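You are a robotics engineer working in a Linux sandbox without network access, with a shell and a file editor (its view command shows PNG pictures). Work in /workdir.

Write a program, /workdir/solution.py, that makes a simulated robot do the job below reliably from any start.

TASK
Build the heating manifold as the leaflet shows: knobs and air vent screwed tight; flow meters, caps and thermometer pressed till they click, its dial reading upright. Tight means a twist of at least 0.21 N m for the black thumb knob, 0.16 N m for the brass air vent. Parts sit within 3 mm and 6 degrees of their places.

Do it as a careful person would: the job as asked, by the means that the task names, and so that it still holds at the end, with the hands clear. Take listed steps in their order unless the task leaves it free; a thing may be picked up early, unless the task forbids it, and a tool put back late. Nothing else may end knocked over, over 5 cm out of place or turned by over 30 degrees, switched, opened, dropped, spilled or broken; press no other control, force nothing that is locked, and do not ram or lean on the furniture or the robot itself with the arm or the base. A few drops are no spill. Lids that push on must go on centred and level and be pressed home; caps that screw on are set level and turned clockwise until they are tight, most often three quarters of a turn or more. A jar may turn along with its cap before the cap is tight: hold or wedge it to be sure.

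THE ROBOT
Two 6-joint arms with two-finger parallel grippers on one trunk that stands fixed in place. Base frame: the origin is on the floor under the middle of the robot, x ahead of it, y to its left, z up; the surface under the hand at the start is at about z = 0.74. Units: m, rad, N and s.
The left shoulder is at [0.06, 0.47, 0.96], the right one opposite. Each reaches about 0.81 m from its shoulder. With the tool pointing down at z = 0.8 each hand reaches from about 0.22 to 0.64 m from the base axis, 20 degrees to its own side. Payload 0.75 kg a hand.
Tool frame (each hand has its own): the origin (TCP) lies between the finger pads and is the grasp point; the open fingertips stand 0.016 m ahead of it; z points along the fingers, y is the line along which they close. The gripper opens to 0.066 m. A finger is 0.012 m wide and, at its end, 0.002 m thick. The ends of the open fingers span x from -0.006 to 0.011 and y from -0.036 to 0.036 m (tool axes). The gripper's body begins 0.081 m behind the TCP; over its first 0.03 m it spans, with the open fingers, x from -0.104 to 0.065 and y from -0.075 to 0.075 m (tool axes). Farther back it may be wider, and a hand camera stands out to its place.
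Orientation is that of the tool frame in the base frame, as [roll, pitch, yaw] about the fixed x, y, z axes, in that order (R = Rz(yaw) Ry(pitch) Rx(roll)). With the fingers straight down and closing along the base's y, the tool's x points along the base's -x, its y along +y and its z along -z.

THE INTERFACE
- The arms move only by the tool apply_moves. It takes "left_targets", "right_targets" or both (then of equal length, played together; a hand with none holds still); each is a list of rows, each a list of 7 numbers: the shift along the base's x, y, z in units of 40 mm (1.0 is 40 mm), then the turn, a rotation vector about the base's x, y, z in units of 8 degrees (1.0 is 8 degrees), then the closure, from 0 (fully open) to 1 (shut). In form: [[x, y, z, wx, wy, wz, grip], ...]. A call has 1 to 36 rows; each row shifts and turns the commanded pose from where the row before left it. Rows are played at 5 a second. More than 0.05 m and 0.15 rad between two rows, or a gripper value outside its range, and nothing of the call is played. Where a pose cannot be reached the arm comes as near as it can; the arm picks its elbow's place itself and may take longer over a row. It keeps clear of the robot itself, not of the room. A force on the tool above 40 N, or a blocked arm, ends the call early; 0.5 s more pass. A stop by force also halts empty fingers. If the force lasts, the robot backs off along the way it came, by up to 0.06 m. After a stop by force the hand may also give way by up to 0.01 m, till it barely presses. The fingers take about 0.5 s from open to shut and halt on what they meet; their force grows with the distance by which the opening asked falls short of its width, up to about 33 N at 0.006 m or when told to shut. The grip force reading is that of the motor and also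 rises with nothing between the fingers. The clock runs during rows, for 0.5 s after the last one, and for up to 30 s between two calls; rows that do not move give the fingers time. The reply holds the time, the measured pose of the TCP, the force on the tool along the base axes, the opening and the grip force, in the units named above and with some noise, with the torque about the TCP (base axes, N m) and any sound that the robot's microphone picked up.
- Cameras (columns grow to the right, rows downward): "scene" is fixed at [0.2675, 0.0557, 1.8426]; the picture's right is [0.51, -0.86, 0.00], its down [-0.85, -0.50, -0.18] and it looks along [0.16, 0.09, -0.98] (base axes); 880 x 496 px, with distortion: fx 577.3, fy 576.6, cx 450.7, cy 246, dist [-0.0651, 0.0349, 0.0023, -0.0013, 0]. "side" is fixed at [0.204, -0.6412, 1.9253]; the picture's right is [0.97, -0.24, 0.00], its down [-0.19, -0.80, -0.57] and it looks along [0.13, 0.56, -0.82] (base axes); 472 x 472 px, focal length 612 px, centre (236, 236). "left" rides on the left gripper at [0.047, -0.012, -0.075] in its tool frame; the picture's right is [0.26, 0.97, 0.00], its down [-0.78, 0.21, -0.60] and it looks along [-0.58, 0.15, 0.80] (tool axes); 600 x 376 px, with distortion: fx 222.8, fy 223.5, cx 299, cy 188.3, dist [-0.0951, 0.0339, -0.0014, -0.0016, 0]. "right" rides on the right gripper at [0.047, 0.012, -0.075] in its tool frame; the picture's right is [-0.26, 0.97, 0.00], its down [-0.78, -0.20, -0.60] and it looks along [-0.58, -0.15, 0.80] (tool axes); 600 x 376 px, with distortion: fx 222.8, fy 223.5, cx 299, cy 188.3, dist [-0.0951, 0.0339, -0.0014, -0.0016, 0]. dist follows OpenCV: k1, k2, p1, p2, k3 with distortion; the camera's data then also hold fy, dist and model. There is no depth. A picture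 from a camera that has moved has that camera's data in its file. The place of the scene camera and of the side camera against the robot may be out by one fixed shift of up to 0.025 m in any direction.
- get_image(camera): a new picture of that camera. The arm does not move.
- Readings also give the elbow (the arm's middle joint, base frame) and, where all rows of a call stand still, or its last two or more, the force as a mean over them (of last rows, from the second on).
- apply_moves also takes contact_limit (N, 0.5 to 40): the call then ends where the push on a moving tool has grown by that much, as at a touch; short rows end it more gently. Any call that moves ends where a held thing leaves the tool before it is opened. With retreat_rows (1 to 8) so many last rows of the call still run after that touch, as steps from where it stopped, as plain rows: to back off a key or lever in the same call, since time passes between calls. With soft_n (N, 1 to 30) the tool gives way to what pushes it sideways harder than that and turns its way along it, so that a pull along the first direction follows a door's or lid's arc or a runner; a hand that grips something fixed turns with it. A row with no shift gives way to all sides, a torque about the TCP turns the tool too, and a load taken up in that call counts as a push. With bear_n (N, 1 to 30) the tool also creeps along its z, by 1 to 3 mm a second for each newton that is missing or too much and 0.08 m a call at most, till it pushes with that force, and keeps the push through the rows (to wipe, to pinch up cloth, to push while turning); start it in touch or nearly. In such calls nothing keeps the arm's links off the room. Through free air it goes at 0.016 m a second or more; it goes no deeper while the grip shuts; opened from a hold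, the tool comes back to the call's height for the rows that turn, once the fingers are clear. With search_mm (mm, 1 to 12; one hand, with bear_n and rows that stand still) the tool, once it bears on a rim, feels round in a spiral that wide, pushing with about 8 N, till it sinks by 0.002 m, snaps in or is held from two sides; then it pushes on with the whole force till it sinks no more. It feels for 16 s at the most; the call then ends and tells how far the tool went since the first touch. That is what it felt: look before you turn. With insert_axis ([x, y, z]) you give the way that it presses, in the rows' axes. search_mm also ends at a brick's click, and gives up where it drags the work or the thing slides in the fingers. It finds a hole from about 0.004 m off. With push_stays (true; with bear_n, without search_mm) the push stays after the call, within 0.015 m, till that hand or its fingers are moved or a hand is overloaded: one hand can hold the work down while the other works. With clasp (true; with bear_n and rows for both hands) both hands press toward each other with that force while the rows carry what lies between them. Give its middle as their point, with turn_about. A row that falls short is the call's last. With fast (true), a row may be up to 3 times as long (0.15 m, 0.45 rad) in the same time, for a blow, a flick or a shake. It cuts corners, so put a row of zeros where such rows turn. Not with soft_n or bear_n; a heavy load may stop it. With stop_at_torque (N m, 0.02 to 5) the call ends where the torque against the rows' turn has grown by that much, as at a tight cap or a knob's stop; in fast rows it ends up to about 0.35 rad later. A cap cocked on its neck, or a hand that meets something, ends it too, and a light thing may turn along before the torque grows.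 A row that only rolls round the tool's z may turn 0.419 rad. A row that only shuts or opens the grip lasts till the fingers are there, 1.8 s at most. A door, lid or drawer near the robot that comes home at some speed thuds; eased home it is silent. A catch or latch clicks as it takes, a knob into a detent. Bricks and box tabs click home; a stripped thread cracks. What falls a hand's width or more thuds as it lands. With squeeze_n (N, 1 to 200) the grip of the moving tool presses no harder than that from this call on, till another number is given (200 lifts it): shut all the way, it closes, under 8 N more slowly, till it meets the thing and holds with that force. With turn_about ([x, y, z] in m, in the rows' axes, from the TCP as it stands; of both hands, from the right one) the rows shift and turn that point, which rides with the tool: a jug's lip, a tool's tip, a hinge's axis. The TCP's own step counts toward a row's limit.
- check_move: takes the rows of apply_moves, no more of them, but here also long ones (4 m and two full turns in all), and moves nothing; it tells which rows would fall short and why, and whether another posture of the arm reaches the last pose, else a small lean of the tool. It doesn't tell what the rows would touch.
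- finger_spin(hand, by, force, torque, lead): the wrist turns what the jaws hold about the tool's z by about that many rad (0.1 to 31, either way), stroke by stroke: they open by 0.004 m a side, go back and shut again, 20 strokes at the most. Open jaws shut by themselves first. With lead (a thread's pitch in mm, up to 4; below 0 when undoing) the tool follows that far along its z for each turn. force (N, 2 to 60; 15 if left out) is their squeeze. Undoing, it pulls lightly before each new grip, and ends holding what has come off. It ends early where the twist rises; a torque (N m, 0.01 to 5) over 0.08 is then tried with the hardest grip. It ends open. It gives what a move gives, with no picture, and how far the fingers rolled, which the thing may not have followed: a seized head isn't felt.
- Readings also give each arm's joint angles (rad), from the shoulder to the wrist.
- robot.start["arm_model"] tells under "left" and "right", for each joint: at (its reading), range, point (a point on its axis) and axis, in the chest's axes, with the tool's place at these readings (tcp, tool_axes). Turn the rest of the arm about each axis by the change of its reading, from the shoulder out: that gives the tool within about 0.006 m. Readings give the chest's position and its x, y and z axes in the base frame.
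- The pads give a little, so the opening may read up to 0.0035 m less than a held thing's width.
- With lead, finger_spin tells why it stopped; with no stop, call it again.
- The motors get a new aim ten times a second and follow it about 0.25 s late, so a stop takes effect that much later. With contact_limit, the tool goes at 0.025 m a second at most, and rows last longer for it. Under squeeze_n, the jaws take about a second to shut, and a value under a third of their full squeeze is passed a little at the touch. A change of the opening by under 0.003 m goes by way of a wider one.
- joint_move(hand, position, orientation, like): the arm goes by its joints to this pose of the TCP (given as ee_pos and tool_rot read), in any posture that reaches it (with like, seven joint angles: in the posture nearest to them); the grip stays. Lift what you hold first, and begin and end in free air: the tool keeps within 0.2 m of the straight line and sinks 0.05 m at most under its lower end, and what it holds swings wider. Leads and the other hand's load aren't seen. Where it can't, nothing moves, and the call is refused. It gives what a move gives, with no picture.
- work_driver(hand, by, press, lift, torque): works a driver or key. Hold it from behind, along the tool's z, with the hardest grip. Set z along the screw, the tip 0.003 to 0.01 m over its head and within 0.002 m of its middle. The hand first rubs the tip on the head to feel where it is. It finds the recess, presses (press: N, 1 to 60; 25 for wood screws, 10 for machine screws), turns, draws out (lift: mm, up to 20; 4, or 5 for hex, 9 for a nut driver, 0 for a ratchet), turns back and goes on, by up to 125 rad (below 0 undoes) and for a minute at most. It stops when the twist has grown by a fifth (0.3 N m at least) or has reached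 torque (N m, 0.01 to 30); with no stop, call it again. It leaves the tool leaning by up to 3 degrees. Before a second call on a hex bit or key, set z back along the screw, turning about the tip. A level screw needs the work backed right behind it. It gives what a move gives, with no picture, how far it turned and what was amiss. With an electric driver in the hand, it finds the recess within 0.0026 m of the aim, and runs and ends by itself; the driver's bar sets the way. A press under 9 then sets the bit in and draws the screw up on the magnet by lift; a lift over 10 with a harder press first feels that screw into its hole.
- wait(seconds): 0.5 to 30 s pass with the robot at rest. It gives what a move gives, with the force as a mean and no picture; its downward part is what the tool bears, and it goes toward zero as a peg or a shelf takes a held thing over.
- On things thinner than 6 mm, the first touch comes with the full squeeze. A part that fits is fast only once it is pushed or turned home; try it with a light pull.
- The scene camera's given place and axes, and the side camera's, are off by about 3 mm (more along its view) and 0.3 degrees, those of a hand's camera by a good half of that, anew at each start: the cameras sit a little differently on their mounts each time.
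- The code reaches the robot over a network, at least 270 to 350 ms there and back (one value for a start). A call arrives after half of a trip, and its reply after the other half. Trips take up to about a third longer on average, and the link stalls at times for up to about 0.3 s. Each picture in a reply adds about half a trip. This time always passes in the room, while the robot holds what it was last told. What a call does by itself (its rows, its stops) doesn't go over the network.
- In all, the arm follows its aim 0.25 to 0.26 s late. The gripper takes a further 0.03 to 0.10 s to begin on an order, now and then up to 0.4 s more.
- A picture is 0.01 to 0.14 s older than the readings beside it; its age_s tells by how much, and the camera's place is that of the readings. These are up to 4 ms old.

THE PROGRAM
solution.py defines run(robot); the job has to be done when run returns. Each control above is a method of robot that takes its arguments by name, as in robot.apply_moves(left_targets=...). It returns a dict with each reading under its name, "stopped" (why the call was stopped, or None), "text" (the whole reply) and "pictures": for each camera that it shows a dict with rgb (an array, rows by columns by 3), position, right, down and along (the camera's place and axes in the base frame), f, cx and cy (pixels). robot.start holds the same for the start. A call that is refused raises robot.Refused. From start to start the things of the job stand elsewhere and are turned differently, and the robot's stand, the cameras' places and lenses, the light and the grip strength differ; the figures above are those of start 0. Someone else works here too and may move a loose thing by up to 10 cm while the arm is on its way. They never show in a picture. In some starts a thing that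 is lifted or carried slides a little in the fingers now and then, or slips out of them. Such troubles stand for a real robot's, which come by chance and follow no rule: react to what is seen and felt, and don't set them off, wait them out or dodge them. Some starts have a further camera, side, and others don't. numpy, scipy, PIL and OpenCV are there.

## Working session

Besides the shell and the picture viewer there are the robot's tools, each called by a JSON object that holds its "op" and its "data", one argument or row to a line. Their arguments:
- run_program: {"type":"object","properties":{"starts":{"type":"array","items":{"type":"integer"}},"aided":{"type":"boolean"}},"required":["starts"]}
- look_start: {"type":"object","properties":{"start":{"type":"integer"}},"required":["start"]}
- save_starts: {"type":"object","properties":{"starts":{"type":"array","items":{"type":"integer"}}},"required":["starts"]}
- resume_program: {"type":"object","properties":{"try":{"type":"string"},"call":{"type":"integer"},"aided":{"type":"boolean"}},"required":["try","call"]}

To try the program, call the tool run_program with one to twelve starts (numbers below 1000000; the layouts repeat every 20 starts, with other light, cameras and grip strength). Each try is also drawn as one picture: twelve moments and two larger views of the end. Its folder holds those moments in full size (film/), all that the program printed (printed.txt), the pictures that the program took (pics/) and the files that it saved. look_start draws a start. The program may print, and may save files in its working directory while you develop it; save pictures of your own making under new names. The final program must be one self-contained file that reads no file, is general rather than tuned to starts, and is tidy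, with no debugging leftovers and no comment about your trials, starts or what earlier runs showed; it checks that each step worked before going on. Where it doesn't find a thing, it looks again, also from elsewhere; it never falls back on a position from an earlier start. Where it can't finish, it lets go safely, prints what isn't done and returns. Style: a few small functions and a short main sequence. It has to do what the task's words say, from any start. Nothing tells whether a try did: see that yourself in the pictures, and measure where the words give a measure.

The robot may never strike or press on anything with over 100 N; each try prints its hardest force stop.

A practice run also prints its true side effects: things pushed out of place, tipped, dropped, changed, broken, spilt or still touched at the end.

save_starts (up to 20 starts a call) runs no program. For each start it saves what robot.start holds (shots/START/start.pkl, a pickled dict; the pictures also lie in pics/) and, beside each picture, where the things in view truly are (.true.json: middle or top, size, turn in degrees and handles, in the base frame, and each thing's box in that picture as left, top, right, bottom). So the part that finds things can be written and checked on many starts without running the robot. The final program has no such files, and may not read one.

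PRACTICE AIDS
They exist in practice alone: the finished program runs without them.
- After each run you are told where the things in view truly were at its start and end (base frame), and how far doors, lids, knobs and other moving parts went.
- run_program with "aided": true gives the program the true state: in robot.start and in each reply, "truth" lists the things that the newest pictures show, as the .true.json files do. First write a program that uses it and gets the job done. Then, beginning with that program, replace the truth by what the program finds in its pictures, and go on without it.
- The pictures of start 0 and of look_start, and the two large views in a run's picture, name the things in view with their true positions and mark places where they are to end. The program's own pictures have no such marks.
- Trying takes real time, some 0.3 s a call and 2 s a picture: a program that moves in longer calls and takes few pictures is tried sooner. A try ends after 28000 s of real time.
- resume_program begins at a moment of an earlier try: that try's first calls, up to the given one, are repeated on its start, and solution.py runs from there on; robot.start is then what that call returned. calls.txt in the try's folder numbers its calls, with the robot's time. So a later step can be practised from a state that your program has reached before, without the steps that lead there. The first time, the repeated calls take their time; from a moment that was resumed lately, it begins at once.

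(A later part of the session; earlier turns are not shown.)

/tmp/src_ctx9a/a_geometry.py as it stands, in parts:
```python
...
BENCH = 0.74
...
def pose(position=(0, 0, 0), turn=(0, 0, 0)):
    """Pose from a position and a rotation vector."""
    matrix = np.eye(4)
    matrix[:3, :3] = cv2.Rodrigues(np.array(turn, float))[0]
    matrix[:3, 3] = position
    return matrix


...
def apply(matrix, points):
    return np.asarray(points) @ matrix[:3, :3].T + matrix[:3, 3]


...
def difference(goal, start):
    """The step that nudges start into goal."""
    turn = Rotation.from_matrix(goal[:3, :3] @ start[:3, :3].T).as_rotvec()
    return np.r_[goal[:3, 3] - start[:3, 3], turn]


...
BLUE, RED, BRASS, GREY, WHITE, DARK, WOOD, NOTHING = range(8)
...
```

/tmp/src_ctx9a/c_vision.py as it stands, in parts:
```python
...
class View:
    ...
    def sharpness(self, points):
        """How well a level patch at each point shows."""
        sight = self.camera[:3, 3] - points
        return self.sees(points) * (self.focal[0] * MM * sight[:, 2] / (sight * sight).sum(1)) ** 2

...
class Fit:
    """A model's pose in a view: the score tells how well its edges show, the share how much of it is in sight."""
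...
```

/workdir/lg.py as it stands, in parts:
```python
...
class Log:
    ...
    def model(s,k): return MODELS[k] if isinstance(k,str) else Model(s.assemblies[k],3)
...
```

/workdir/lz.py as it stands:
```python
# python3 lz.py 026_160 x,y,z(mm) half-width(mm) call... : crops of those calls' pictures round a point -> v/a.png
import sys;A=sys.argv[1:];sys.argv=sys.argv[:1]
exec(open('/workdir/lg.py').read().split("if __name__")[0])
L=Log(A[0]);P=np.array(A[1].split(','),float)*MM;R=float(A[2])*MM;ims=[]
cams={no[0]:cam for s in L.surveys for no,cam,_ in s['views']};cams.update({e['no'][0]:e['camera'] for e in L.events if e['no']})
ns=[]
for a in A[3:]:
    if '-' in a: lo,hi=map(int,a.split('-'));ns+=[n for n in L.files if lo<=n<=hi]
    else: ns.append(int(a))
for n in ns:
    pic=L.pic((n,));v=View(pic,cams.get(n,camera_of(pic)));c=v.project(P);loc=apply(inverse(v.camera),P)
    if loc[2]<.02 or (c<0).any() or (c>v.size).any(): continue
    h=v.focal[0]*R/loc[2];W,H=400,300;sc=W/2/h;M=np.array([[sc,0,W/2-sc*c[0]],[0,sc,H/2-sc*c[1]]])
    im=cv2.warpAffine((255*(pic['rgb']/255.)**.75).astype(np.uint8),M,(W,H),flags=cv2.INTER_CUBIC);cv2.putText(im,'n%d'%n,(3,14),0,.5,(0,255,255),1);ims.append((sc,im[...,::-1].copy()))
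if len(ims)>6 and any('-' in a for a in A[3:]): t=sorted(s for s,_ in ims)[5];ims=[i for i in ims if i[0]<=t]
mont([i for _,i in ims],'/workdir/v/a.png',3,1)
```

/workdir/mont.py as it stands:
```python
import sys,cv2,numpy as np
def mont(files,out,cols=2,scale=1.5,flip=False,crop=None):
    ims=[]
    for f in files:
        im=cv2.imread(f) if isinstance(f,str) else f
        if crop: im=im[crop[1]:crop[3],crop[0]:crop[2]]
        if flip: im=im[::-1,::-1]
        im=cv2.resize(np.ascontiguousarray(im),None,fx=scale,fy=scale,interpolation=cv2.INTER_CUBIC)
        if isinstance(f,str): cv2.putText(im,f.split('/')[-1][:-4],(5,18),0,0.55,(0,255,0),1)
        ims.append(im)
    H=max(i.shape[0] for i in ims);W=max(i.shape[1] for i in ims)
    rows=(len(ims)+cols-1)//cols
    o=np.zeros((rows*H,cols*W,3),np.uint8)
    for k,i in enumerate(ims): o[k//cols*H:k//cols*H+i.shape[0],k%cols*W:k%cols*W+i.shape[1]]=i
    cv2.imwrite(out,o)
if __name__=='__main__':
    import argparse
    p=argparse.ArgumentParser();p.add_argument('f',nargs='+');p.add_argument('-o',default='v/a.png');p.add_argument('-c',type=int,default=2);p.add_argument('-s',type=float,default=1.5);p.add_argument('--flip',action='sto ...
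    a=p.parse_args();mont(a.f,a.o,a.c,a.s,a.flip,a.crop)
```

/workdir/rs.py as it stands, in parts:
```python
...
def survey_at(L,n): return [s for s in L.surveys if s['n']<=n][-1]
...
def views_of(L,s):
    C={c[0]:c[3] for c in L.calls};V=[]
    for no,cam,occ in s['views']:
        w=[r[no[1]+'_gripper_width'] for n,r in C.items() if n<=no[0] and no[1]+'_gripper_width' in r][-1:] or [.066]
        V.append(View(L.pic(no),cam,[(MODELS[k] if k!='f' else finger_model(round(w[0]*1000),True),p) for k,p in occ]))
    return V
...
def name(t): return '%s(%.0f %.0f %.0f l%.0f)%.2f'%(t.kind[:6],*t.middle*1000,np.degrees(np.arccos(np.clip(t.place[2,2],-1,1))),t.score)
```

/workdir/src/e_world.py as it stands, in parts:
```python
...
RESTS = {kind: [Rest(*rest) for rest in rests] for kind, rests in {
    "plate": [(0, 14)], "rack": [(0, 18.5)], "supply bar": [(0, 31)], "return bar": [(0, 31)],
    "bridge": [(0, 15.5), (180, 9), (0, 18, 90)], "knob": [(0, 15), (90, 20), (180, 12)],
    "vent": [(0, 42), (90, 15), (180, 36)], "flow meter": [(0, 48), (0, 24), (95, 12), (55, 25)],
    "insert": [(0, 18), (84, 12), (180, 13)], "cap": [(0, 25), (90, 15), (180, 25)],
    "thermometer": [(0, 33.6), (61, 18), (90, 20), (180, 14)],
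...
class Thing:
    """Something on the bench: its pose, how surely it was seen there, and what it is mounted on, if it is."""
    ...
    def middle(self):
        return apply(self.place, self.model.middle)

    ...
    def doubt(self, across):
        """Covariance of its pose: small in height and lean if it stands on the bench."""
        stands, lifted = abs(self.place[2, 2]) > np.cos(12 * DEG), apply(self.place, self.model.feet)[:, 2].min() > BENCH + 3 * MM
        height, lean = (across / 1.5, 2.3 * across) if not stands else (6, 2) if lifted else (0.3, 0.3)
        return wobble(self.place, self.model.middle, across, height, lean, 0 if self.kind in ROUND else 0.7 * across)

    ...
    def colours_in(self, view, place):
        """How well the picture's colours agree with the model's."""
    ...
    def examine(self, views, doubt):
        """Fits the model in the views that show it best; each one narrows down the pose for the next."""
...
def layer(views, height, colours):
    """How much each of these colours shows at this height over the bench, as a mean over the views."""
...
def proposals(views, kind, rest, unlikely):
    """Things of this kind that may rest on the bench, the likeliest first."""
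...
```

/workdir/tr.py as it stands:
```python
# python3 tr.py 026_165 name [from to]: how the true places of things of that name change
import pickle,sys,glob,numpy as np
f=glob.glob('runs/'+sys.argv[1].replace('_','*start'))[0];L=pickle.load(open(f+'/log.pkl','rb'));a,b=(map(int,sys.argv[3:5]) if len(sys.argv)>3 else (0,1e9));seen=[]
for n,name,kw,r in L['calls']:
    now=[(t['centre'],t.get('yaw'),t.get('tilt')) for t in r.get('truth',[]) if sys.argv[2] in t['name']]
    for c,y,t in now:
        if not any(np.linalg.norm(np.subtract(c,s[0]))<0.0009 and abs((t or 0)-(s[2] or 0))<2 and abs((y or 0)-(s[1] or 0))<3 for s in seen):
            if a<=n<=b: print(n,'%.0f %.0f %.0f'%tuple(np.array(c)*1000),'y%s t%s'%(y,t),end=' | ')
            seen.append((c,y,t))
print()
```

```bash
cd /workdir && cat runs/029_start214/printed.txt; grep -E "found|knob\(" runs/029_start214/log.txt | grep -vE "next_move|pick|approach|screw|check_seat" | cut -c1-120; python3 tr.py 029_214 knob | cut -c1-400; cat t_re.py; cat rs.py
```

```text
/workdir/runs/029_start214
Step 6, knob: no knob in sight
Step 6, knob: no knob in sight
Step 6, knob: no knob in sight
Step 6, knob: no knob in sight
Step 6, knob: no knob in sight
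Not done: knob, vent, flow meter, flow meter, flow meter, flow meter, insert, insert, insert, insert, cap, cap, cap, cap, thermometer
calls 412 clock 1105 real 1361 cpu 98 rss 309
  37   112   found 20 of 21, cpu 25
  37   112       knob(350.5 -176.3 740.0|-0.0 -0.0 y0.0) 0.74
 307   783   found 14 of 15, cpu 7
 342   888   found 14 of 15, cpu 12
 377   997   found 14 of 15, cpu 11
 412  1105   found 14 of 15, cpu 12
1 364 -193 749 y-175.0 t0 | 1 289 -280 749 y-88.0 t0 | 155 365 -193 750 y-176.0 t0 | 156 367 -195 803 y-176.0 t0 | 157 367 -196 803 y-176.0 t0 | 158 523 220 874 y-56.0 t2 | 159 525 225 845 y-56.0 t1 | 161 527 223 838 y-56.0 t0 | 163 527 223 832 y-56.0 t1 | 164 526 225 827 y-55.0 t1 | 165 529 220 868 y-55.0 t1 | 166 527 221 846 y-56.0 t1 | 167 526 222 834 y-55.0 t1 | 168 527 222 831 y-56.0 t1 | 169
# python3 t_re.py 026_160:1030 ... : re-run find on a logged survey; shows what is not upright and the rivals
exec(open('rs.py').read())
LOG=[];_c=candidates
def candidates(*a):
    for t in _c(*a): LOG.append(t);yield t
for a in A:
    run,n=a.split(':');L=Log(run);LOG.clear();t=time.time();s=survey_at(L,int(n.strip('f')));F=refind(L,int(n.strip('f')),'f' not in n);R=sorted([f for f in LOG if f not in F and f.score],key=lambda f:-f.score);M=[]
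    for o in F:
        r=[f for f in R if f.kind!='rack' and o.kind!='rack' and f.clashes(o) and (f.kind!=o.kind or abs(f.place[2,2]-o.place[2,2])>.3)]
        if r: M.append((o.score-r[0].score,name(o)+' vs '+name(r[0])))
    print(a,'%d/%d %.0fs'%(len(F),len(s['wanted']),time.time()-t),'odd:',*[name(f) for f in F if not f.upright],'| rivals:',*[m[1] for m in sorted(M)[:3]],'| false:',*[name(f) for f in R if f.kind!='rack' and not any(f.clashes(o) for o in F if o.kind!='rack')][:2],flush=True)
# rebuild a Bench, or the arguments of find, from a logged survey
import sys;A=sys.argv[1:];sys.argv=sys.argv[:1]
exec(open('/workdir/lg.py').read().split("if __name__")[0])
cv2.setNumThreads(1);np.set_printoptions(precision=2,suppress=True,linewidth=200)
class Fk: pass
def survey_at(L,n): return [s for s in L.surveys if s['n']<=n][-1]
def known_of(s):
    K=[]
    for k,p,base in s['known']:
        t=Thing(k,p);t.base=next((o for o in K if o.kind==base),None);K.append(t)
    return K
def bench_at(L,n):
    s=survey_at(L,n);r=Fk();r.start=dict(L.start,pictures={h:L.pic((0,h)) for h in ('left','right')});b=Bench(r)
    for a,e in zip(b.arms,s['errors']): a.errors=e
    b.fixed=known_of(s)+[Thing(k,p) for k,p,_ in s['found'] if k=='rack'];b.plate=b.fixed[0];b.loose=[Thing(k,p) for k,p,_ in s['found'] if k!='rack'];b.foreign=s['foreign'];b.scenery=s['scenery'];return b
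def views_of(L,s):
    C={c[0]:c[3] for c in L.calls};V=[]
    for no,cam,occ in s['views']:
        w=[r[no[1]+'_gripper_width'] for n,r in C.items() if n<=no[0] and no[1]+'_gripper_width' in r][-1:] or [.066]
        V.append(View(L.pic(no),cam,[(MODELS[k] if k!='f' else finger_model(round(w[0]*1000),True),p) for k,p in occ]))
    return V
def refind(L,n,hints=True):
    s=survey_at(L,n);return find(views_of(L,s),s['wanted'],known_of(s),s['foreign'],[Thing(k,p) for k,p in s['hints']] if hints else ())
def name(t): return '%s(%.0f %.0f %.0f l%.0f)%.2f'%(t.kind[:6],*t.middle*1000,np.degrees(np.arccos(np.clip(t.place[2,2],-1,1))),t.score)
```

```bash
cd /workdir && python3 lz.py 029_214 276,-264,750 40 2-36; python3 t_re.py 029_214:37 029_214:307
```

```text
029_214:37 20/21 23s odd: | rivals: insert(538 520 754 l0)0.59 vs insert(539 524 750 l180)0.52 return(260 115 762 l0)0.56 vs supply(260 115 762 l0)0.43 insert(380 477 754 l0)0.66 vs insert(378 480 750 l180)0.53 | false: bridge(690 329 754 l98)0.35 bridge(729 -389 750 l69)0.32
029_214:307 14/15 8s odd: | rivals: | false: knob(706 698 749 l0)0.18 knob(726 698 749 l0)0.15
```

View /workdir/v/a.png

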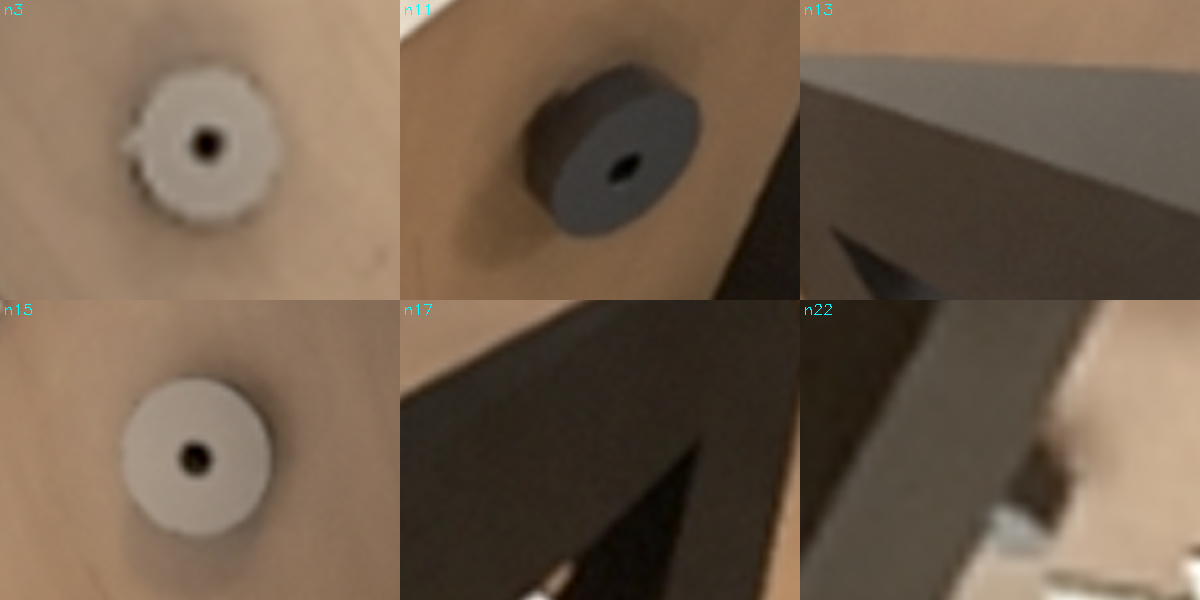

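```bash
cd /workdir && cat > /tmp/a.py <<'E'
import sys;sys.argv=sys.argv[:1]
exec(open('rs.py').read())
L=Log('029_214')
for n in (37,307):
    s=survey_at(L,n);V=views_of(L,s)
    t=Thing('knob',pose((.276,-.264,BENCH)))
    for v in V:
        w=v.sharpness(apply(t.place,t.model.core[::7])).mean()
        if w>0.01:
            f=Fit(v,t.model,t.place,t.doubt(2.5));print(v.picture['no'],'w%.2f'%w,'%.2f'%f.score,'col %.2f'%t.colours_in(v,f.place),np.round(difference(f.place,t.place)[:3]*1000,1))
    t.examine(V,t.doubt(3.5));print(name(t),'foreign',s['foreign'][t.heights>0].mean())
    P=list(proposals(V,'knob',RESTS['knob'][0],s['foreign']))
    print(len(P),[i for i,p in enumerate(P) if np.linalg.norm(p.middle[:2]-t.middle[:2])<.01],[np.round(p.middle[:2]*1000) for p in P[:14]])
lay=layer(V,15,[DARK,BRASS,GREY])
im=np.dstack([lay[DARK],lay[DARK],np.maximum(lay[DARK],s['foreign']*.5)])
cv2.imwrite('v/a.png',cv2.resize(np.uint8(255*im[::-1,::-1]),None,fx=2,fy=2))
E
python3 - < /tmp/a.py
```

```text
Traceback (most recent call last):
  File "<stdin>", line 10, in <module>
KeyError: 'no'
```

View /workdir/v/a.png

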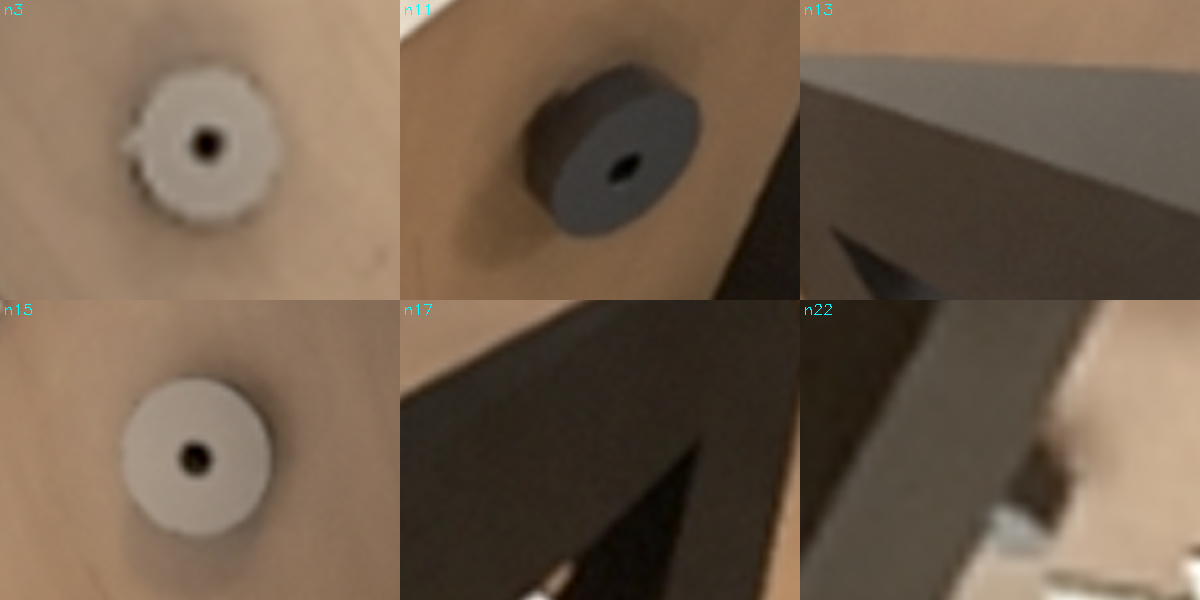

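```bash
cd /workdir && sed -i "s/for v in V:/for vi,v in enumerate(V):/; s/v.picture\['no'\]/s['views'][vi][0]/" /tmp/a.py && python3 - < /tmp/a.py
```

```text
(3, 'scene') w0.20 0.40 col 0.53 [0.2 0.4 0. ]
(11, 'right') w0.24 0.76 col 0.80 [-1.6 -0.5  0. ]
(15, 'right') w0.74 0.39 col 0.12 [ 0.1  0.3 -0. ]
knob(276 -264 749 l0)0.39 foreign 0.0
263 [55] [array([ 350., -176.]), array([614., 698.]), array([576., 698.]), array([728., 698.]), array([806., 698.]), array([654., 698.]), array([550., 698.]), array([760., 698.]), array([690., 698.]), array([516., 698.]), array([446., 260.]), array([446., -30.]), array([378.,   2.]), array([236., -22.])]
(273, 'scene') w0.20 0.40 col 0.55 [0.2 0.4 0. ]
(281, 'right') w0.24 0.75 col 0.78 [-0.9 -1.  -0. ]
(285, 'right') w0.73 0.39 col 0.06 [ 0.2  0.1 -0. ]
knob(276 -264 749 l0)0.37 foreign 0.0
229 [56] [array([518., 144.]), array([518.,  90.]), array([520.,  68.]), array([614., 698.]), array([448.,  80.]), array([574., 698.]), array([552., 698.]), array([578., -28.]), array([726., 698.]), array([654., 698.]), array([514., 698.]), array([808., 698.]), array([758., 698.]), array([690., 698.])]
```

View /workdir/v/a.png

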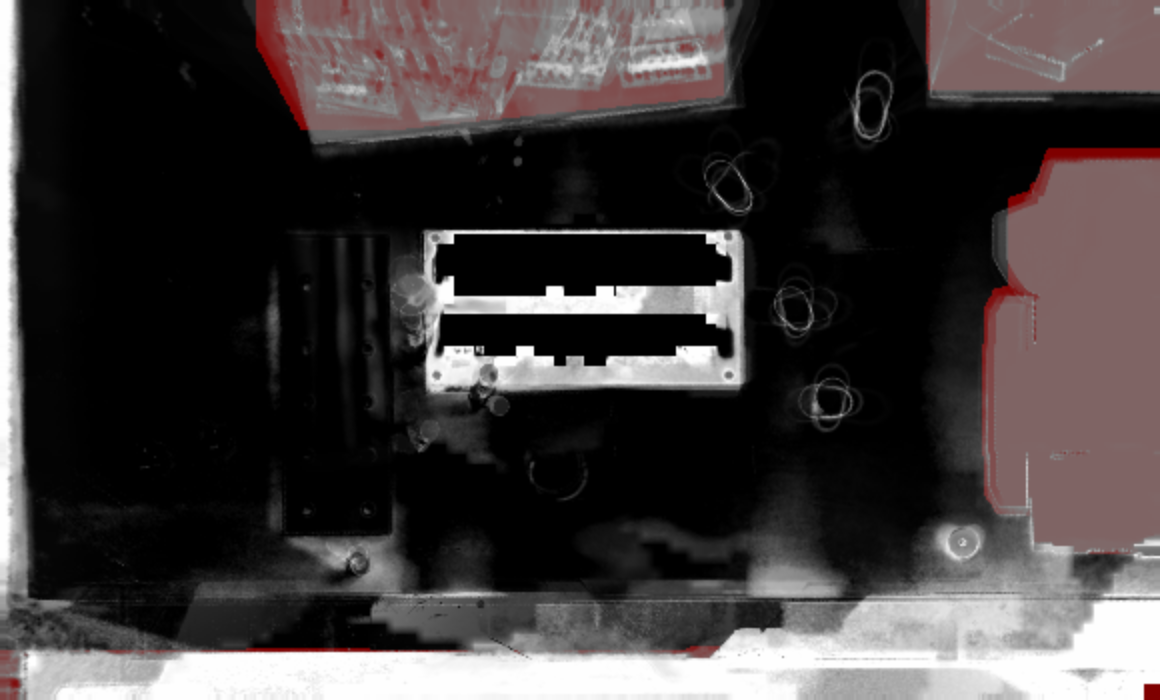

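```bash
cd /workdir && cat lg.py | head -40; cat > /tmp/a.py <<'E'
import re,glob,collections,numpy as np
S=collections.defaultdict(list)
for f in sorted(glob.glob('runs/02[6-9]_start*/log.txt')):
    if 'start10' in f and len(f.split('start')[1].split('/')[0])==4: continue
    lines=open(f).read().split('\n');stack={}
    for i,l in enumerate(lines):
        m=re.match(r' *(\d+) +\d+ ( *)(\S+)(.*)',l)
        if not m: continue
        d=len(m[2])//2;w=m[3]
        if w.startswith('fit#'):
            mm=re.match(r' (.*) ([\d.]+)/([\d.]+)',m[4]);ctx=stack.get(d-1)
            if ctx=='survey': continue
            S[ctx,mm[1]].append((float(mm[2]),f[5:17].replace('start','')+':'+w[4:]))
        else: stack[d]=w
for k in sorted(S,key=str):
    v=sorted(S[k]);a=np.array([x[0] for x in v])
    print(k,len(v),np.percentile(a,[2,10,50]).round(2),' '.join('%.2f@%s'%x for x in v[:4]))
E
python3 - < /tmp/a.py
```

```text
# python3 lg.py RUN fit-numbers...  -> v/a.png
import os;os.environ['OPENBLAS_NUM_THREADS']='1'
exec(open('/workdir/replay.py').read())
from mont import mont
import sys
class Log:
    def __init__(s,folder):
        s.folder=glob.glob('/workdir/runs/'+folder.replace('_','*start'))[0] if not folder.startswith('runs') else folder;s.__dict__.update(pickle.load(open(s.folder+'/log.pkl','rb')))
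        s.files=dict(zip([c[0] for c in s.calls if c[1]=='get_image'],pic_files(s.folder)))
    def pic(s,no): return read_pic(s.files[no[0]] if no[0] else f'{s.folder}/pics/000_{no[1]}.png')
    def model(s,k): return MODELS[k] if isinstance(k,str) else Model(s.assemblies[k],3)
    def view(s,e):
        occ=[]
        for k,p in e['occ']:
            if isinstance(k,str): occ.append((MODELS[k],p))
            else: occ.append((finger_model(k[1],True),p))
        return View(s.pic(e['no']),e['camera'],occ)
    def render(s,i,crop=True,guess=False):
        e=s.events[i];v=s.view(e);m=s.model(e['kind']);o=Outline(v,m,e['place'],900);px=np.clip(v.project(apply(e['place'],m.corners)),0,v.size)
        c=(px.min(0)+px.max(0))/2;h=max(50,.6*np.ptp(px[:,0]),.96*np.ptp(px[:,1]))
        if not crop or h>220: c,h=v.size/2,v.size[0]/2
        W,H=600,376;sc=W/2/h;M=np.array([[sc,0,W/2-sc*c[0]],[0,sc,H/2-sc*c[1]]]);im=cv2.warpAffine((255*(v.picture['rgb']/255.)**.75).astype(np.uint8),M,(W,H),flags=cv2.INTER_CUBIC)
        for oo,col in [(o,(0,255,0))]+[(Outline(v,m,e['guess'],500),(255,0,255))]*guess:
            for p in (oo.pixels*sc+M[:,2]).round().astype(int):
                if 0<=min(p) and p[0]<W and p[1]<H: im[p[1],p[0]:p[0]+2]=col
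        cv2.putText(im,'#%d n%d %s %.2f'%(i,e['n'],e['kind'],e['score']),(3,14),0,.5,(0,255,255),1);return im[...,::-1].copy()
    def truth(s,n,name):
        for c in s.calls:
            if c[0]==n: return [(t['centre'],t.get('yaw'),t.get('tilt')) for t in c[3].get('truth',[]) if name in t['name']]
if __name__=='__main__':
    ims=[]
    for a in sys.argv[1:]:
        if '_' in a: L=Log(a)
        elif a[0]=='n': ims.append(cv2.resize((255*(L.pic((int(a[1:]),))['rgb']/255.)**.75).astype(np.uint8)[...,::-1],(600,376)))
        else: ims.append(L.render(int(a.strip('fg')),'f' not in a,'g' in a))
    mont(ims,'/workdir/v/a.png',2 if len(ims)<5 else 3,1 if len(ims)<5 else .7)
('approach', 'bridge') 130 [0.39 0.66 0.86] 0.34@029_215:145 0.35@027_194:159 0.37@027_194:81 0.40@027_186:139
('approach', 'cap') 268 [0.35 0.4  0.54] 0.31@026_161:735 0.33@026_161:742 0.33@029_202:385 0.35@026_161:511
('approach', 'flow meter') 150 [0.41 0.47 0.56] 0.38@026_161:306 0.39@027_184:52 0.41@026_161:305 0.41@026_161:355
('approach', 'insert') 129 [0.4  0.5  0.58] 0.05@027_186:166 0.37@029_212:401 0.39@029_202:319 0.41@026_169:273
('approach', 'knob') 144 [0.47 0.5  0.61] 0.46@029_215:202 0.47@026_168:112 0.47@026_171:176 0.47@029_202:136
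('approach', 'return bar') 141 [0.1  0.42 0.55] 0.06@029_204:47 0.06@029_204:48 0.06@029_204:49 0.11@026_171:54
('approach', 'supply bar') 342 [0.33 0.41 0.52] 0.08@029_202:38 0.09@029_202:39 0.09@029_202:40 0.10@028_196:29
('approach', 'thermometer') 47 [0.23 0.54 0.65] 0.08@026_173:28 0.24@026_173:64 0.38@026_173:45 0.42@026_173:46
('approach', 'vent') 74 [0.38 0.42 0.48] 0.38@029_202:225 0.38@029_216:191 0.39@029_202:235 0.40@027_186:96
('check_seat', 'assembly') 179 [0.43 0.47 0.55] 0.25@026_161:83 0.41@026_161:244 0.41@026_171:112 0.42@026_171:164
('check_seat', 'bridge') 40 [0.33 0.5  0.63] 0.29@029_215:123 0.34@029_215:125 0.38@029_215:127 0.50@026_161:195
('check_seat', 'insert') 52 [0.27 0.47 0.61] 0.00@026_161:379 0.27@026_161:375 0.29@026_161:377 0.39@026_160:302
('check_seat', 'knob') 28 [0.37 0.42 0.55] 0.36@029_202:223 0.38@026_165:201 0.38@026_168:168 0.44@029_216:161
('check_seat', 'return bar') 23 [0.49 0.54 0.57] 0.47@026_161:176 0.52@029_204:81 0.54@026_171:88 0.54@029_212:66
('check_seat', 'supply bar') 23 [0.49 0.51 0.57] 0.48@026_161:80 0.51@026_161:160 0.51@026_161:82 0.52@026_171:50
('check_seat', 'vent') 13 [0.44 0.45 0.49] 0.44@026_168:208 0.45@029_204:215 0.47@029_203:239 0.47@029_215:302
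('offer', 'assembly') 726 [0.42 0.47 0.55] 0.00@026_168:181 0.00@029_203:428 0.40@026_161:327 0.41@026_161:330
('offer', 'bridge') 168 [0.45 0.51 0.6 ] 0.44@029_215:172 0.45@026_161:189 0.45@029_204:109 0.45@029_215:119
('offer', 'cap') 168 [0.38 0.43 0.56] 0.37@029_215:435 0.38@026_170:424 0.38@029_215:452 0.38@029_215:453
('offer', 'flow meter') 324 [0.31 0.4  0.49] 0.24@026_168:258 0.27@026_168:246 0.28@026_161:339 0.28@026_165:249
('offer', 'insert') 264 [0.41 0.47 0.56] 0.34@029_216:347 0.35@026_167:349 0.36@029_202:327 0.38@029_202:312
('offer', 'knob') 180 [0.39 0.51 0.61] 0.29@029_216:96 0.32@029_216:108 0.34@029_216:111 0.38@029_216:105
('offer', 'return bar') 96 [0.43 0.44 0.49] 0.42@028_184:53 0.43@026_161:172 0.43@026_161:173 0.43@028_184:52
('offer', 'supply bar') 116 [0.39 0.4  0.43] 0.39@026_161:73 0.39@026_161:74 0.39@026_161:76 0.39@026_161:77
('offer', 'thermometer') 68 [0.58 0.6  0.65] 0.58@029_202:402 0.58@029_202:403 0.59@029_202:408 0.59@029_202:409
('offer', 'vent') 68 [0.42 0.44 0.46] 0.42@026_161:282 0.42@026_161:283 0.42@029_203:209 0.43@026_169:185
('pick', 'bridge') 126 [0.4  0.56 0.71] 0.25@027_194:160 0.38@027_194:161 0.40@027_186:141 0.41@027_186:140
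('pick', 'cap') 268 [0.44 0.48 0.58] 0.43@026_161:743 0.44@026_161:513 0.44@026_161:514 0.44@026_161:527
('pick', 'flow meter') 150 [0.33 0.43 0.53] 0.25@027_184:55 0.32@026_173:112 0.33@026_170:251 0.33@029_202:258
('pick', 'insert') 124 [0.42 0.55 0.65] 0.18@026_170:391 0.39@027_186:134 0.41@027_186:135 0.43@027_194:130
('pick', 'knob') 82 [0.47 0.52 0.63] 0.40@026_170:191 0.45@026_170:190 0.49@026_161:249 0.49@026_171:135
('pick', 'return bar') 38 [0.38 0.41 0.5 ] 0.37@026_170:99 0.38@026_170:100 0.39@028_184:50 0.39@028_184:51
('pick', 'supply bar') 102 [0.38 0.39 0.47] 0.34@029_212:42 0.37@026_161:65 0.38@026_161:66 0.38@026_168:41
('pick', 'thermometer') 42 [0.48 0.51 0.62] 0.42@026_161:470 0.49@026_161:442 0.51@026_161:441 0.51@026_161:455
('pick', 'vent') 46 [0.38 0.4  0.47] 0.35@027_194:124 0.38@027_182:115 0.38@027_194:123 0.39@026_167:220
('screw', 'knob') 488 [0.42 0.49 0.58] 0.09@026_171:179 0.20@026_171:259 0.35@026_171:213 0.38@026_171:215
('screw', 'vent') 219 [0.33 0.37 0.42] 0.31@029_202:237 0.32@026_168:203 0.33@029_202:238 0.33@029_202:239
('set_down', 'bridge') 77 [0.32 0.55 0.71] 0.22@029_215:146 0.25@029_215:147 0.38@027_186:142 0.39@027_182:51
('set_down', 'cap') 263 [0.37 0.42 0.52] 0.16@027_184:102 0.35@026_161:524 0.35@026_161:682 0.35@026_161:726
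('set_down', 'flow meter') 59 [0.18 0.36 0.53] 0.09@026_173:122 0.16@027_194:119 0.26@026_171:33 0.26@027_186:130
('set_down', 'insert') 36 [0.47 0.51 0.57] 0.44@027_186:136 0.48@027_186:137 0.50@027_194:45 0.51@027_186:43
('set_down', 'knob') 33 [0.47 0.57 0.61] 0.47@026_161:32 0.47@026_161:33 0.53@029_202:134 0.57@029_202:132
('set_down', 'supply bar') 125 [0.45 0.47 0.58] 0.43@026_178:77 0.45@026_178:225 0.45@026_178:76 0.46@026_178:102
('set_down', 'thermometer') 33 [0.33 0.44 0.59] 0.18@026_161:487 0.42@026_161:437 0.43@026_161:443 0.43@026_161:444
('set_down', 'vent') 22 [0.4  0.41 0.49] 0.39@027_182:118 0.41@026_167:221 0.41@027_184:39 0.42@026_167:222
```

```bash
cd /workdir && cat runs/029_start215/printed.txt; ./ll 029 215 125 260 170 | grep -vE "travel [LR] .*91[78]\.|assembly 0.00" | awk '!/fit#.*assembly/ || p {print} /do_step|insert L|insert R/{p=1} /survey/{p=0}' | head -90; python3 tr.py 029_215 bridge 120 300 | cut -c1-1500
```

```text
/workdir/runs/029_start215
Step 1, supply bar: the supply bar is not where it was
Step 3, bridge: the bridge does not sit in its place
Step 3, bridge: stopped in row 6 (left hand): the force on the tool passed its limit at 40 N (the readings are from after the stop); the commanded pose is now the measured one
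The manifold is built.
calls 1474 clock 3116 real 4226 cpu 153 rss 320
125 let_go R 45 -> 
126 fit#64 supply bar 0.56/0.52 [-0.2 -1.3 0.2|-0.1 -0.3 -0.1]
126 fit#65 supply bar 0.56/0.56 [-0.1 -1.3 0|0 -0.3 0]
126 fit#66 supply bar 0.54/0.48 [-0.2 -1.3 0.2|-0.1 -0.3 -0.1]
126 next_move 0 -> Move(2 supply bar(371.8 24.8 740.1 y0) L tilt25 w21 own)
126 pick Move(2 supply bar(371.8 24.8 740.1 y0) L tilt25 w21 own)
126 approach L supply bar(371.8 24.8 740.1 y0) (-0.1 0.2 50.7|12.2 -21.5 y120) 45
127 travel R (9.3 -226.6 1008 y-79) -> [-3.3 -3.5 -17.1|-1.4 -0.2 0.1]
128 travel L (371.7 25 845.9|12.2 -21.5 y120) -> [4.1 -2.5 11|-1 -0.5 0.2]
129 fit#67 supply bar 0.55/0.54 [1.8 0.6 -1|-0.3 -0.8 0.1]
129 fit#68 supply bar 0.54/0.47 [1.6 0.5 -1.2|-0.4 -0.6 0.1]
129 fit#69 supply bar 0.51/0.64 [1.9 0.8 -0.6|-0.3 -0.9 0.2]
132 fit#70 supply bar 0.45/0.55 [-0.2 -0.2 0.5|0.1 -0.2 0]
132 fit#71 supply bar 0.45/0.47 [-0.2 -0.2 0.5|-0.1 -0.2 -0.1]
132 fit#72 supply bar 0.43/0.61 [-0.1 0.2 0.6|0.1 -0.5 0.3]
133 settle L (372.4 25.7 790.4|13.2 -21.7 y119.8) -> True [0.4 0.4 0.5|0.2 -0.3 0]
133 -> (373.4 25.2 739.6|-1 0.3 y0.1)
134 shut L supply bar 21 -> w20.9 F[-1 2 4]
136 fit#73 supply bar 0.39/0.51 [0.4 -1.1 0.6|-0.4 -0.8 -0.2]
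136 fit#74 supply bar 0.39/0.51 [0.4 -1.1 0.6|-0.4 -0.8 -0.1]
136 drop_off L True -> (545.7 87.6 764 y-0.1),
136 mount L supply bar@(37, 0, 24) 
136 insert L supply bar@(37, 0, 24) 
137 travel L (537.7 94.5 865.3|11.3 -21.1 y120.6) -> [-1.8 6 4.1|0.5 -0.6 -0.1]
137 offer L supply bar@(37, 0, 24) 
138 lower L (545.7 87.6 764 y-0.1) 34 -> 33.92 [-2.1 -0.5 33.9|-0.4 -0.6 -0.1]w20.9 F[ 1 -1 -2]
139 fit#75 supply bar 0.41/0.51 [-0.1 -0.1 -0.1|-0.1 -0.2 -0.3]
139 fit#76 supply bar 0.41/0.51 [-0.5 0 -0.2|0.1 0.5 -0.1]
139 fit#77 assembly 0.49/0.24 [0 0.5 -1.1|0.1 -0.2 0.1]
140 lower L (545.6 88.1 763|-0.2 -0.1 y0) 25 -> 21.82 [-0.1 0 21.8|-0.7 -1.3 -0.1]w20.9 F[ 3 -2 -2]
141 fit#78 supply bar 0.42/0.52 [0 0.2 0|0.1 0.1 0.2]
141 fit#79 supply bar 0.42/0.51 [0.1 0.1 0|0.1 -0.1 0]
141 fit#80 assembly 0.48/0.19 [-0.1 0 -1.4|0.1 -0.1 0.1]
141 -> (545.5 87.7 762.7|-0.1 -0.1 y0)
147 settle L (545.5 88.3 831.1|11.3 -21 y120.8) -> False [-1.1 -0.3 1.2|-0.3 0.2 -0.1]
148 lower L (545.5 87.7 762.7|-0.1 -0.1 y0) 14 -> 17.21 [0.9 0.2 17.2|0.2 -0.2 0.1]w20.9 F[-1 1 -3]
149 lower L (545.5 87.7 762.7|-0.1 -0.1 y0) 5 -> 9.933 [0.6 -0.9 9.9|-0.2 -0.4 -0.1]w20.9 F[1 0 1]
150 offer L supply bar@(37, 0, 24) 
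151 lower L (545.7 87.6 764 y-0.1) 34 -> 32.1 [-2 2 32.1|1.5 3.3 -1.4]w20.9 F[ 5 -3 -3]
152 fit#81 supply bar 0.42/0.51 [1 -1.3 -0.2|-2 -1.4 0]
152 fit#82 supply bar 0.41/0.51 [0.7 -1.2 -0.2|-1.8 -0.9 0.2]
152 fit#83 assembly 0.45/0.20 [-0.4 0.2 -1.4|0.1 0.1 0.2]
153 lower L (545.3 87.9 762.5|0.1 -0.1 y0.1) 25 -> 26.46 [0.2 0.3 26.5|0.3 0.7 -0.2]w20.9 F[ 4 -2 -4]
154 fit#84 supply bar 0.43/0.51 [0.2 0 0|0 -0.3 0]
154 fit#85 supply bar 0.43/0.51 [0.1 0 0|0 -0.2 0]
154 fit#86 assembly 0.46/0.18 [0.1 0.3 -1.3|0.1 0 0.2]
154 -> (545.8 88.1 762.7|0 -0.1 y0.1)
155 settle L (546.2 88.2 831.1|9.7 -19 y121.2) -> True [-0.5 -0.3 -2.9|-0.3 -0.2 0.2]
156 lower L (545.8 88.1 762.7|0 -0.1 y0.1) 14 -> 17.1 [0.6 -1.1 17.1|0 -0.2 0.2]w20.9 F[-1 1 -2]
157 lower L (545.8 88.1 762.7|0 -0.1 y0.1) 5 -> 5.839 [0.2 -0.5 5.8|0 -0.1 -0.1]w20.9 F[ 1 -1 -2]
158 lower L (545.8 88.1 762.7|0 -0.1 y0.1) -2 -> 1.472 [0.3 -0.8 1.5|0 -0.4 -0.2]w20.9 F[-7 5 1]
160 let_go L 45 -> 
160 check_seat L supply bar(545.7 87.6 764 y-0.1) supply bar@(37, 0, 24)
161 fit#87 assembly 0.56/0.31 [0.6 -1.1 -1|0 -0.2 0.1]
161 fit#88 supply bar 0.59/0.50 [0.5 0.7 -1.2|-0.8 -0.8 -0.2]
161 -> cpu5
161 do_step 1
161 next_move 1 -> Move(0.1 return bar(296.4 88.6 739.8|0.1 0 y-0.1) L tilt10 w21 own)
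161 pick Move(0.1 return bar(296.4 88.6 739.8|0.1 0 y-0.1) L tilt10 w21 own)
161 approach L return bar(296.4 88.6 739.8|0.1 0 y-0.1) (1 -1.8 50.5|5 -8.6 y120) 45
162 travel L (297.5 86.8 845.3|4.9 -8.7 y119.9) -> [-3.3 3.7 -12.9|0.2 0.8 0.4]
163 fit#89 return bar 0.60/0.49 [-0.2 0.7 -0.5|-0.1 -0.4 0.1]
163 fit#90 return bar 0.57/0.46 [-0.3 0.8 -0.5|-0.1 -0.3 0.1]
163 fit#91 return bar 0.55/0.60 [-0.1 0.7 -0.4|-0.2 -0.4 0.1]
166 fit#92 return bar 0.56/0.55 [0.3 -0.3 0.4|-0.2 -0.7 -0.2]
166 fit#93 return bar 0.55/0.48 [0.4 -0.3 0.2|-0.2 -0.6 -0.2]
166 fit#94 return bar 0.54/0.61 [0.2 -0.2 0.5|-0.1 -0.8 -0.1]
168 settle L (296.6 87.6 790.2|5.9 -9 y119.7) -> True [0.8 -0.3 1.1|-0.6 -1.4 -0.1]
168 -> (296.4 89 739.7|-1 0.4 y-0.1)
169 shut L return bar 21 -> w21.3 F[-1 2 3]
171 fit#95 return bar 0.51/0.48 [0.4 -1.3 0.4|-0.6 -0.7 0.1]
171 fit#96 return bar 0.51/0.48 [0.4 -1.3 0.4|-0.6 -0.8 0.1]
171 drop_off L True -> (471.7 87.8 764 y-0.1),
171 mount L return bar@(-37, 0, 24) 
171 insert L return bar@(-37, 0, 24) 
172 travel L (465.1 93.8 864.7|3 -7.2 y120) -> [-1.9 4.4 6.3|0.1 -0.6 -0.1]
172 offer L return bar@(-37, 0, 24) 
173 lower L (471.7 87.8 764 y-0.1) 34 -> 31.59 [-1.1 0.3 31.6|-0.5 -0.5 0]w21.3 F[ 2 -1 -1]
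174 fit#97 return bar 0.50/0.48 [0.1 0 0.1|-0.1 -0.3 -0.1]
174 fit#98 return bar 0.50/0.48 [0.1 0 0.1|-0.1 -0.3 -0.1]
174 fit#99 assembly 0.55/0.47 [-0.3 0.5 0.1|0.1 -0.3 0.1]
175 lower L (471.2 88.2 763.9|-0.3 -0.1 y0) 25 -> 25.1 [-0.3 -0.2 25.1|-0.6 -0.4 -0.3]w21.3 F[-2 1 -2]
176 fit#100 return bar 0.48/0.48 [-0.2 0 0|0 0.3 0]
176 fit#101 return bar 0.47/0.48 [-0.2 0 -0.1|0 0.3 0]
176 fit#102 assembly 0.51/0.49 [-0.5 0.7 0|0.1 -0.3 0.1]
176 -> (471 88.4 763.8|-0.3 -0.1 y0)
178 settle L (471.5 87.6 831.4|3.4 -7.1 y120.2) -> True [0.1 0.2 1.3|0.7 0.3 0]
179 lower L (471 88.4 763.8|-0.3 -0.1 y0) 14 -> 15.34 [-0.5 -0.5 15.3|-0.8 -0.3 0.1]w21.3 F[ 1 -1 -1]
180 lower L (471 88.4 763.8|-0.3 -0.1 y0) 5 -> 7.187 [0.6 -0.2 7.2|-1 -0.6 -0.1]w21.3 F[ 0 0 -1]
181 lower L (471 88.4 763.8|-0.3 -0.1 y0) -2 -> 0.3356 [0.9 -0.3 0.3|-0.9 -0.7 0]w21.3 F[ 4 -3 5]
194 462 -122 747 y-4.0 t0 | 195 461 -122 797 y-4.0 t0 | 197 327 33 782 y-30.0 t1 | 199 324 35 759 y-30.0 t1 | 200 323 36 750 y-30.0 t1 | 201 323 36 748 y-30.0 t1 | 202 323 37 747 y-30.0 t0 | 203 325 40 750 y-30.0 t1 | 204 325 40 747 y-30.0 t0 | 216 325 41 798 y-30.0 t0 | 218 527 218 857 y89.0 t1 | 219 527 223 837 y90.0 t2 | 221 529 224 827 y90.0 t3 | 223 526 221 811 y93.0 t13 | 224 537 220 851 y93.0 t13 | 225 536 222 830 y93.0 t13 | 226 533 222 817 y93.0 t13 | 227 534 222 815 y93.0 t15 | 228 540 226 811 y91.0 t23 | 229 541 225 811 y91.0 t23 | 230 569 225 799 y89.0 t24 | 291 341 135 778 y-149.0 t33 | 293 335 139 768 y-150.0 t21 | 294 334 139 765 y-150.0 t17 | 295 333 139 762 y-150.0 t15 | 296 334 140 761 y-149.0 t14 | 297 334 139 760 y-150.0 t12 | 298 334 139 759 y-150.0 t11 | 299 333 141 757 y-149.0 t10 | 300 334 140 759 y-149.0 t11 | 
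```

```bash
cd /workdir && ./ll 029 215 215 236 150 | cut -c1-125; python3 lg.py 029_215 116 118 119 120 121 123
```

```text
215 shut L bridge 20 -> w19.4 F[0 0 4]
217 fit#114 bridge 0.72/0.91 [-0.2 -1.9 0.1|-0.9 -1.7 0.2]
217 fit#115 bridge 0.73/0.96 [0.5 -1.1 1|-1.7 -2.9 0.2]
217 drop_off L True -> (508.9 209.7 787 y-0.1),(0 0 0 y180)
217 mount L bridge@(0, 122, 47) (0 0 0 y180)
217 insert L bridge@(0, 122, 47) (0 0 0 y180)
218 travel L (511 209.8 868.4|0.2 -1.3 y179.9) -> [0.1 5.9 -1.4|-2.2 -0.8 0.6]
218 offer L bridge@(0, 122, 47) (0 0 0 y180)
219 lower L (508.9 209.7 787 y179.9) 44 -> 44.05 [-0.3 -0.7 44.1|0.2 -0.1 0.1]w19.4 F[14 -7 -3]
220 fit#116 bridge 0.53/0.81 [-2.6 -0.9 2.9|-0.4 1.9 0.4]
220 fit#117 bridge 0.47/0.83 [0.6 -1.1 5|1.6 -5.1 -1.5]
220 fit#118 assembly 0.47/0.29 [-0.4 -1.9 0.5|0.1 -0.7 0.3]
221 lower L (507.4 207.8 787.7|-0.7 -0.1 y-179.8) 35 -> 35.74 [0.8 1.3 35.7|-0.2 0 0.3]w19.4 F[15 -8 -3]
222 fit#119 bridge 0.45/0.77 [1 -0.5 2.8|1 -7.4 -2]
222 fit#120 bridge 0.53/0.68 [-6 0.8 4.5|8.9 -11.8 -2.3]
222 fit#121 assembly 0.47/0.25 [-0.8 -1.9 1.2|0.1 -0.5 0.2]
222 -> (507.2 207.8 788.3|-0.5 -0.1 y-179.9)
226 settle L (519.5 209.9 827|-8.9 -9.8 y-178.5) -> True [0.3 -0.2 -2|0.3 -0.1 -0.1]
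227 lower L (507.2 207.8 788.3|-0.5 -0.1 y-179.9) 24 -> 29.12 [1.1 0.2 29.1|-0.6 -0.1 0.3]w19.4 F[-3 2 9]
228 lower L (507.2 207.8 788.3|-0.5 -0.1 y-179.9) 15 -> 10.8 [2 1.2 10.8|-0.7 -0.1 0.3]w16.1 F[ 4 -1 7]
229 lower L (507.2 207.8 788.3|-0.5 -0.1 y-179.9) -1 -> 1.172 [0.3 -1.2 1.2|-1.4 0.1 -0.3]w14.2 F[ 3 -1 7]
231 let_go L 30 -> 
231 check_seat L bridge(508.9 209.7 787 y179.9) bridge@(0, 122, 47)
232 fit#122 assembly 0.50/0.40 [-0.4 -0.9 0.8|0.5 -0.6 0.2]
232 fit#123 bridge 0.29/1.00 [5.4 3.9 4.5|-0.2 0.5 -0.5]
234 fit#124 assembly 0.49/0.53 [-0.2 -0.9 0.6|0.6 -0.6 0.2]
234 fit#125 bridge 0.34/1.00 [5.1 3.9 7.8|-0.3 0.6 -0.6]
236 fit#126 assembly 0.52/0.64 [0 -0.8 0.6|0.6 -0.5 0.3]
236 fit#127 bridge 0.38/1.00 [4 4.3 4.8|-0.3 0 -1.1]
```

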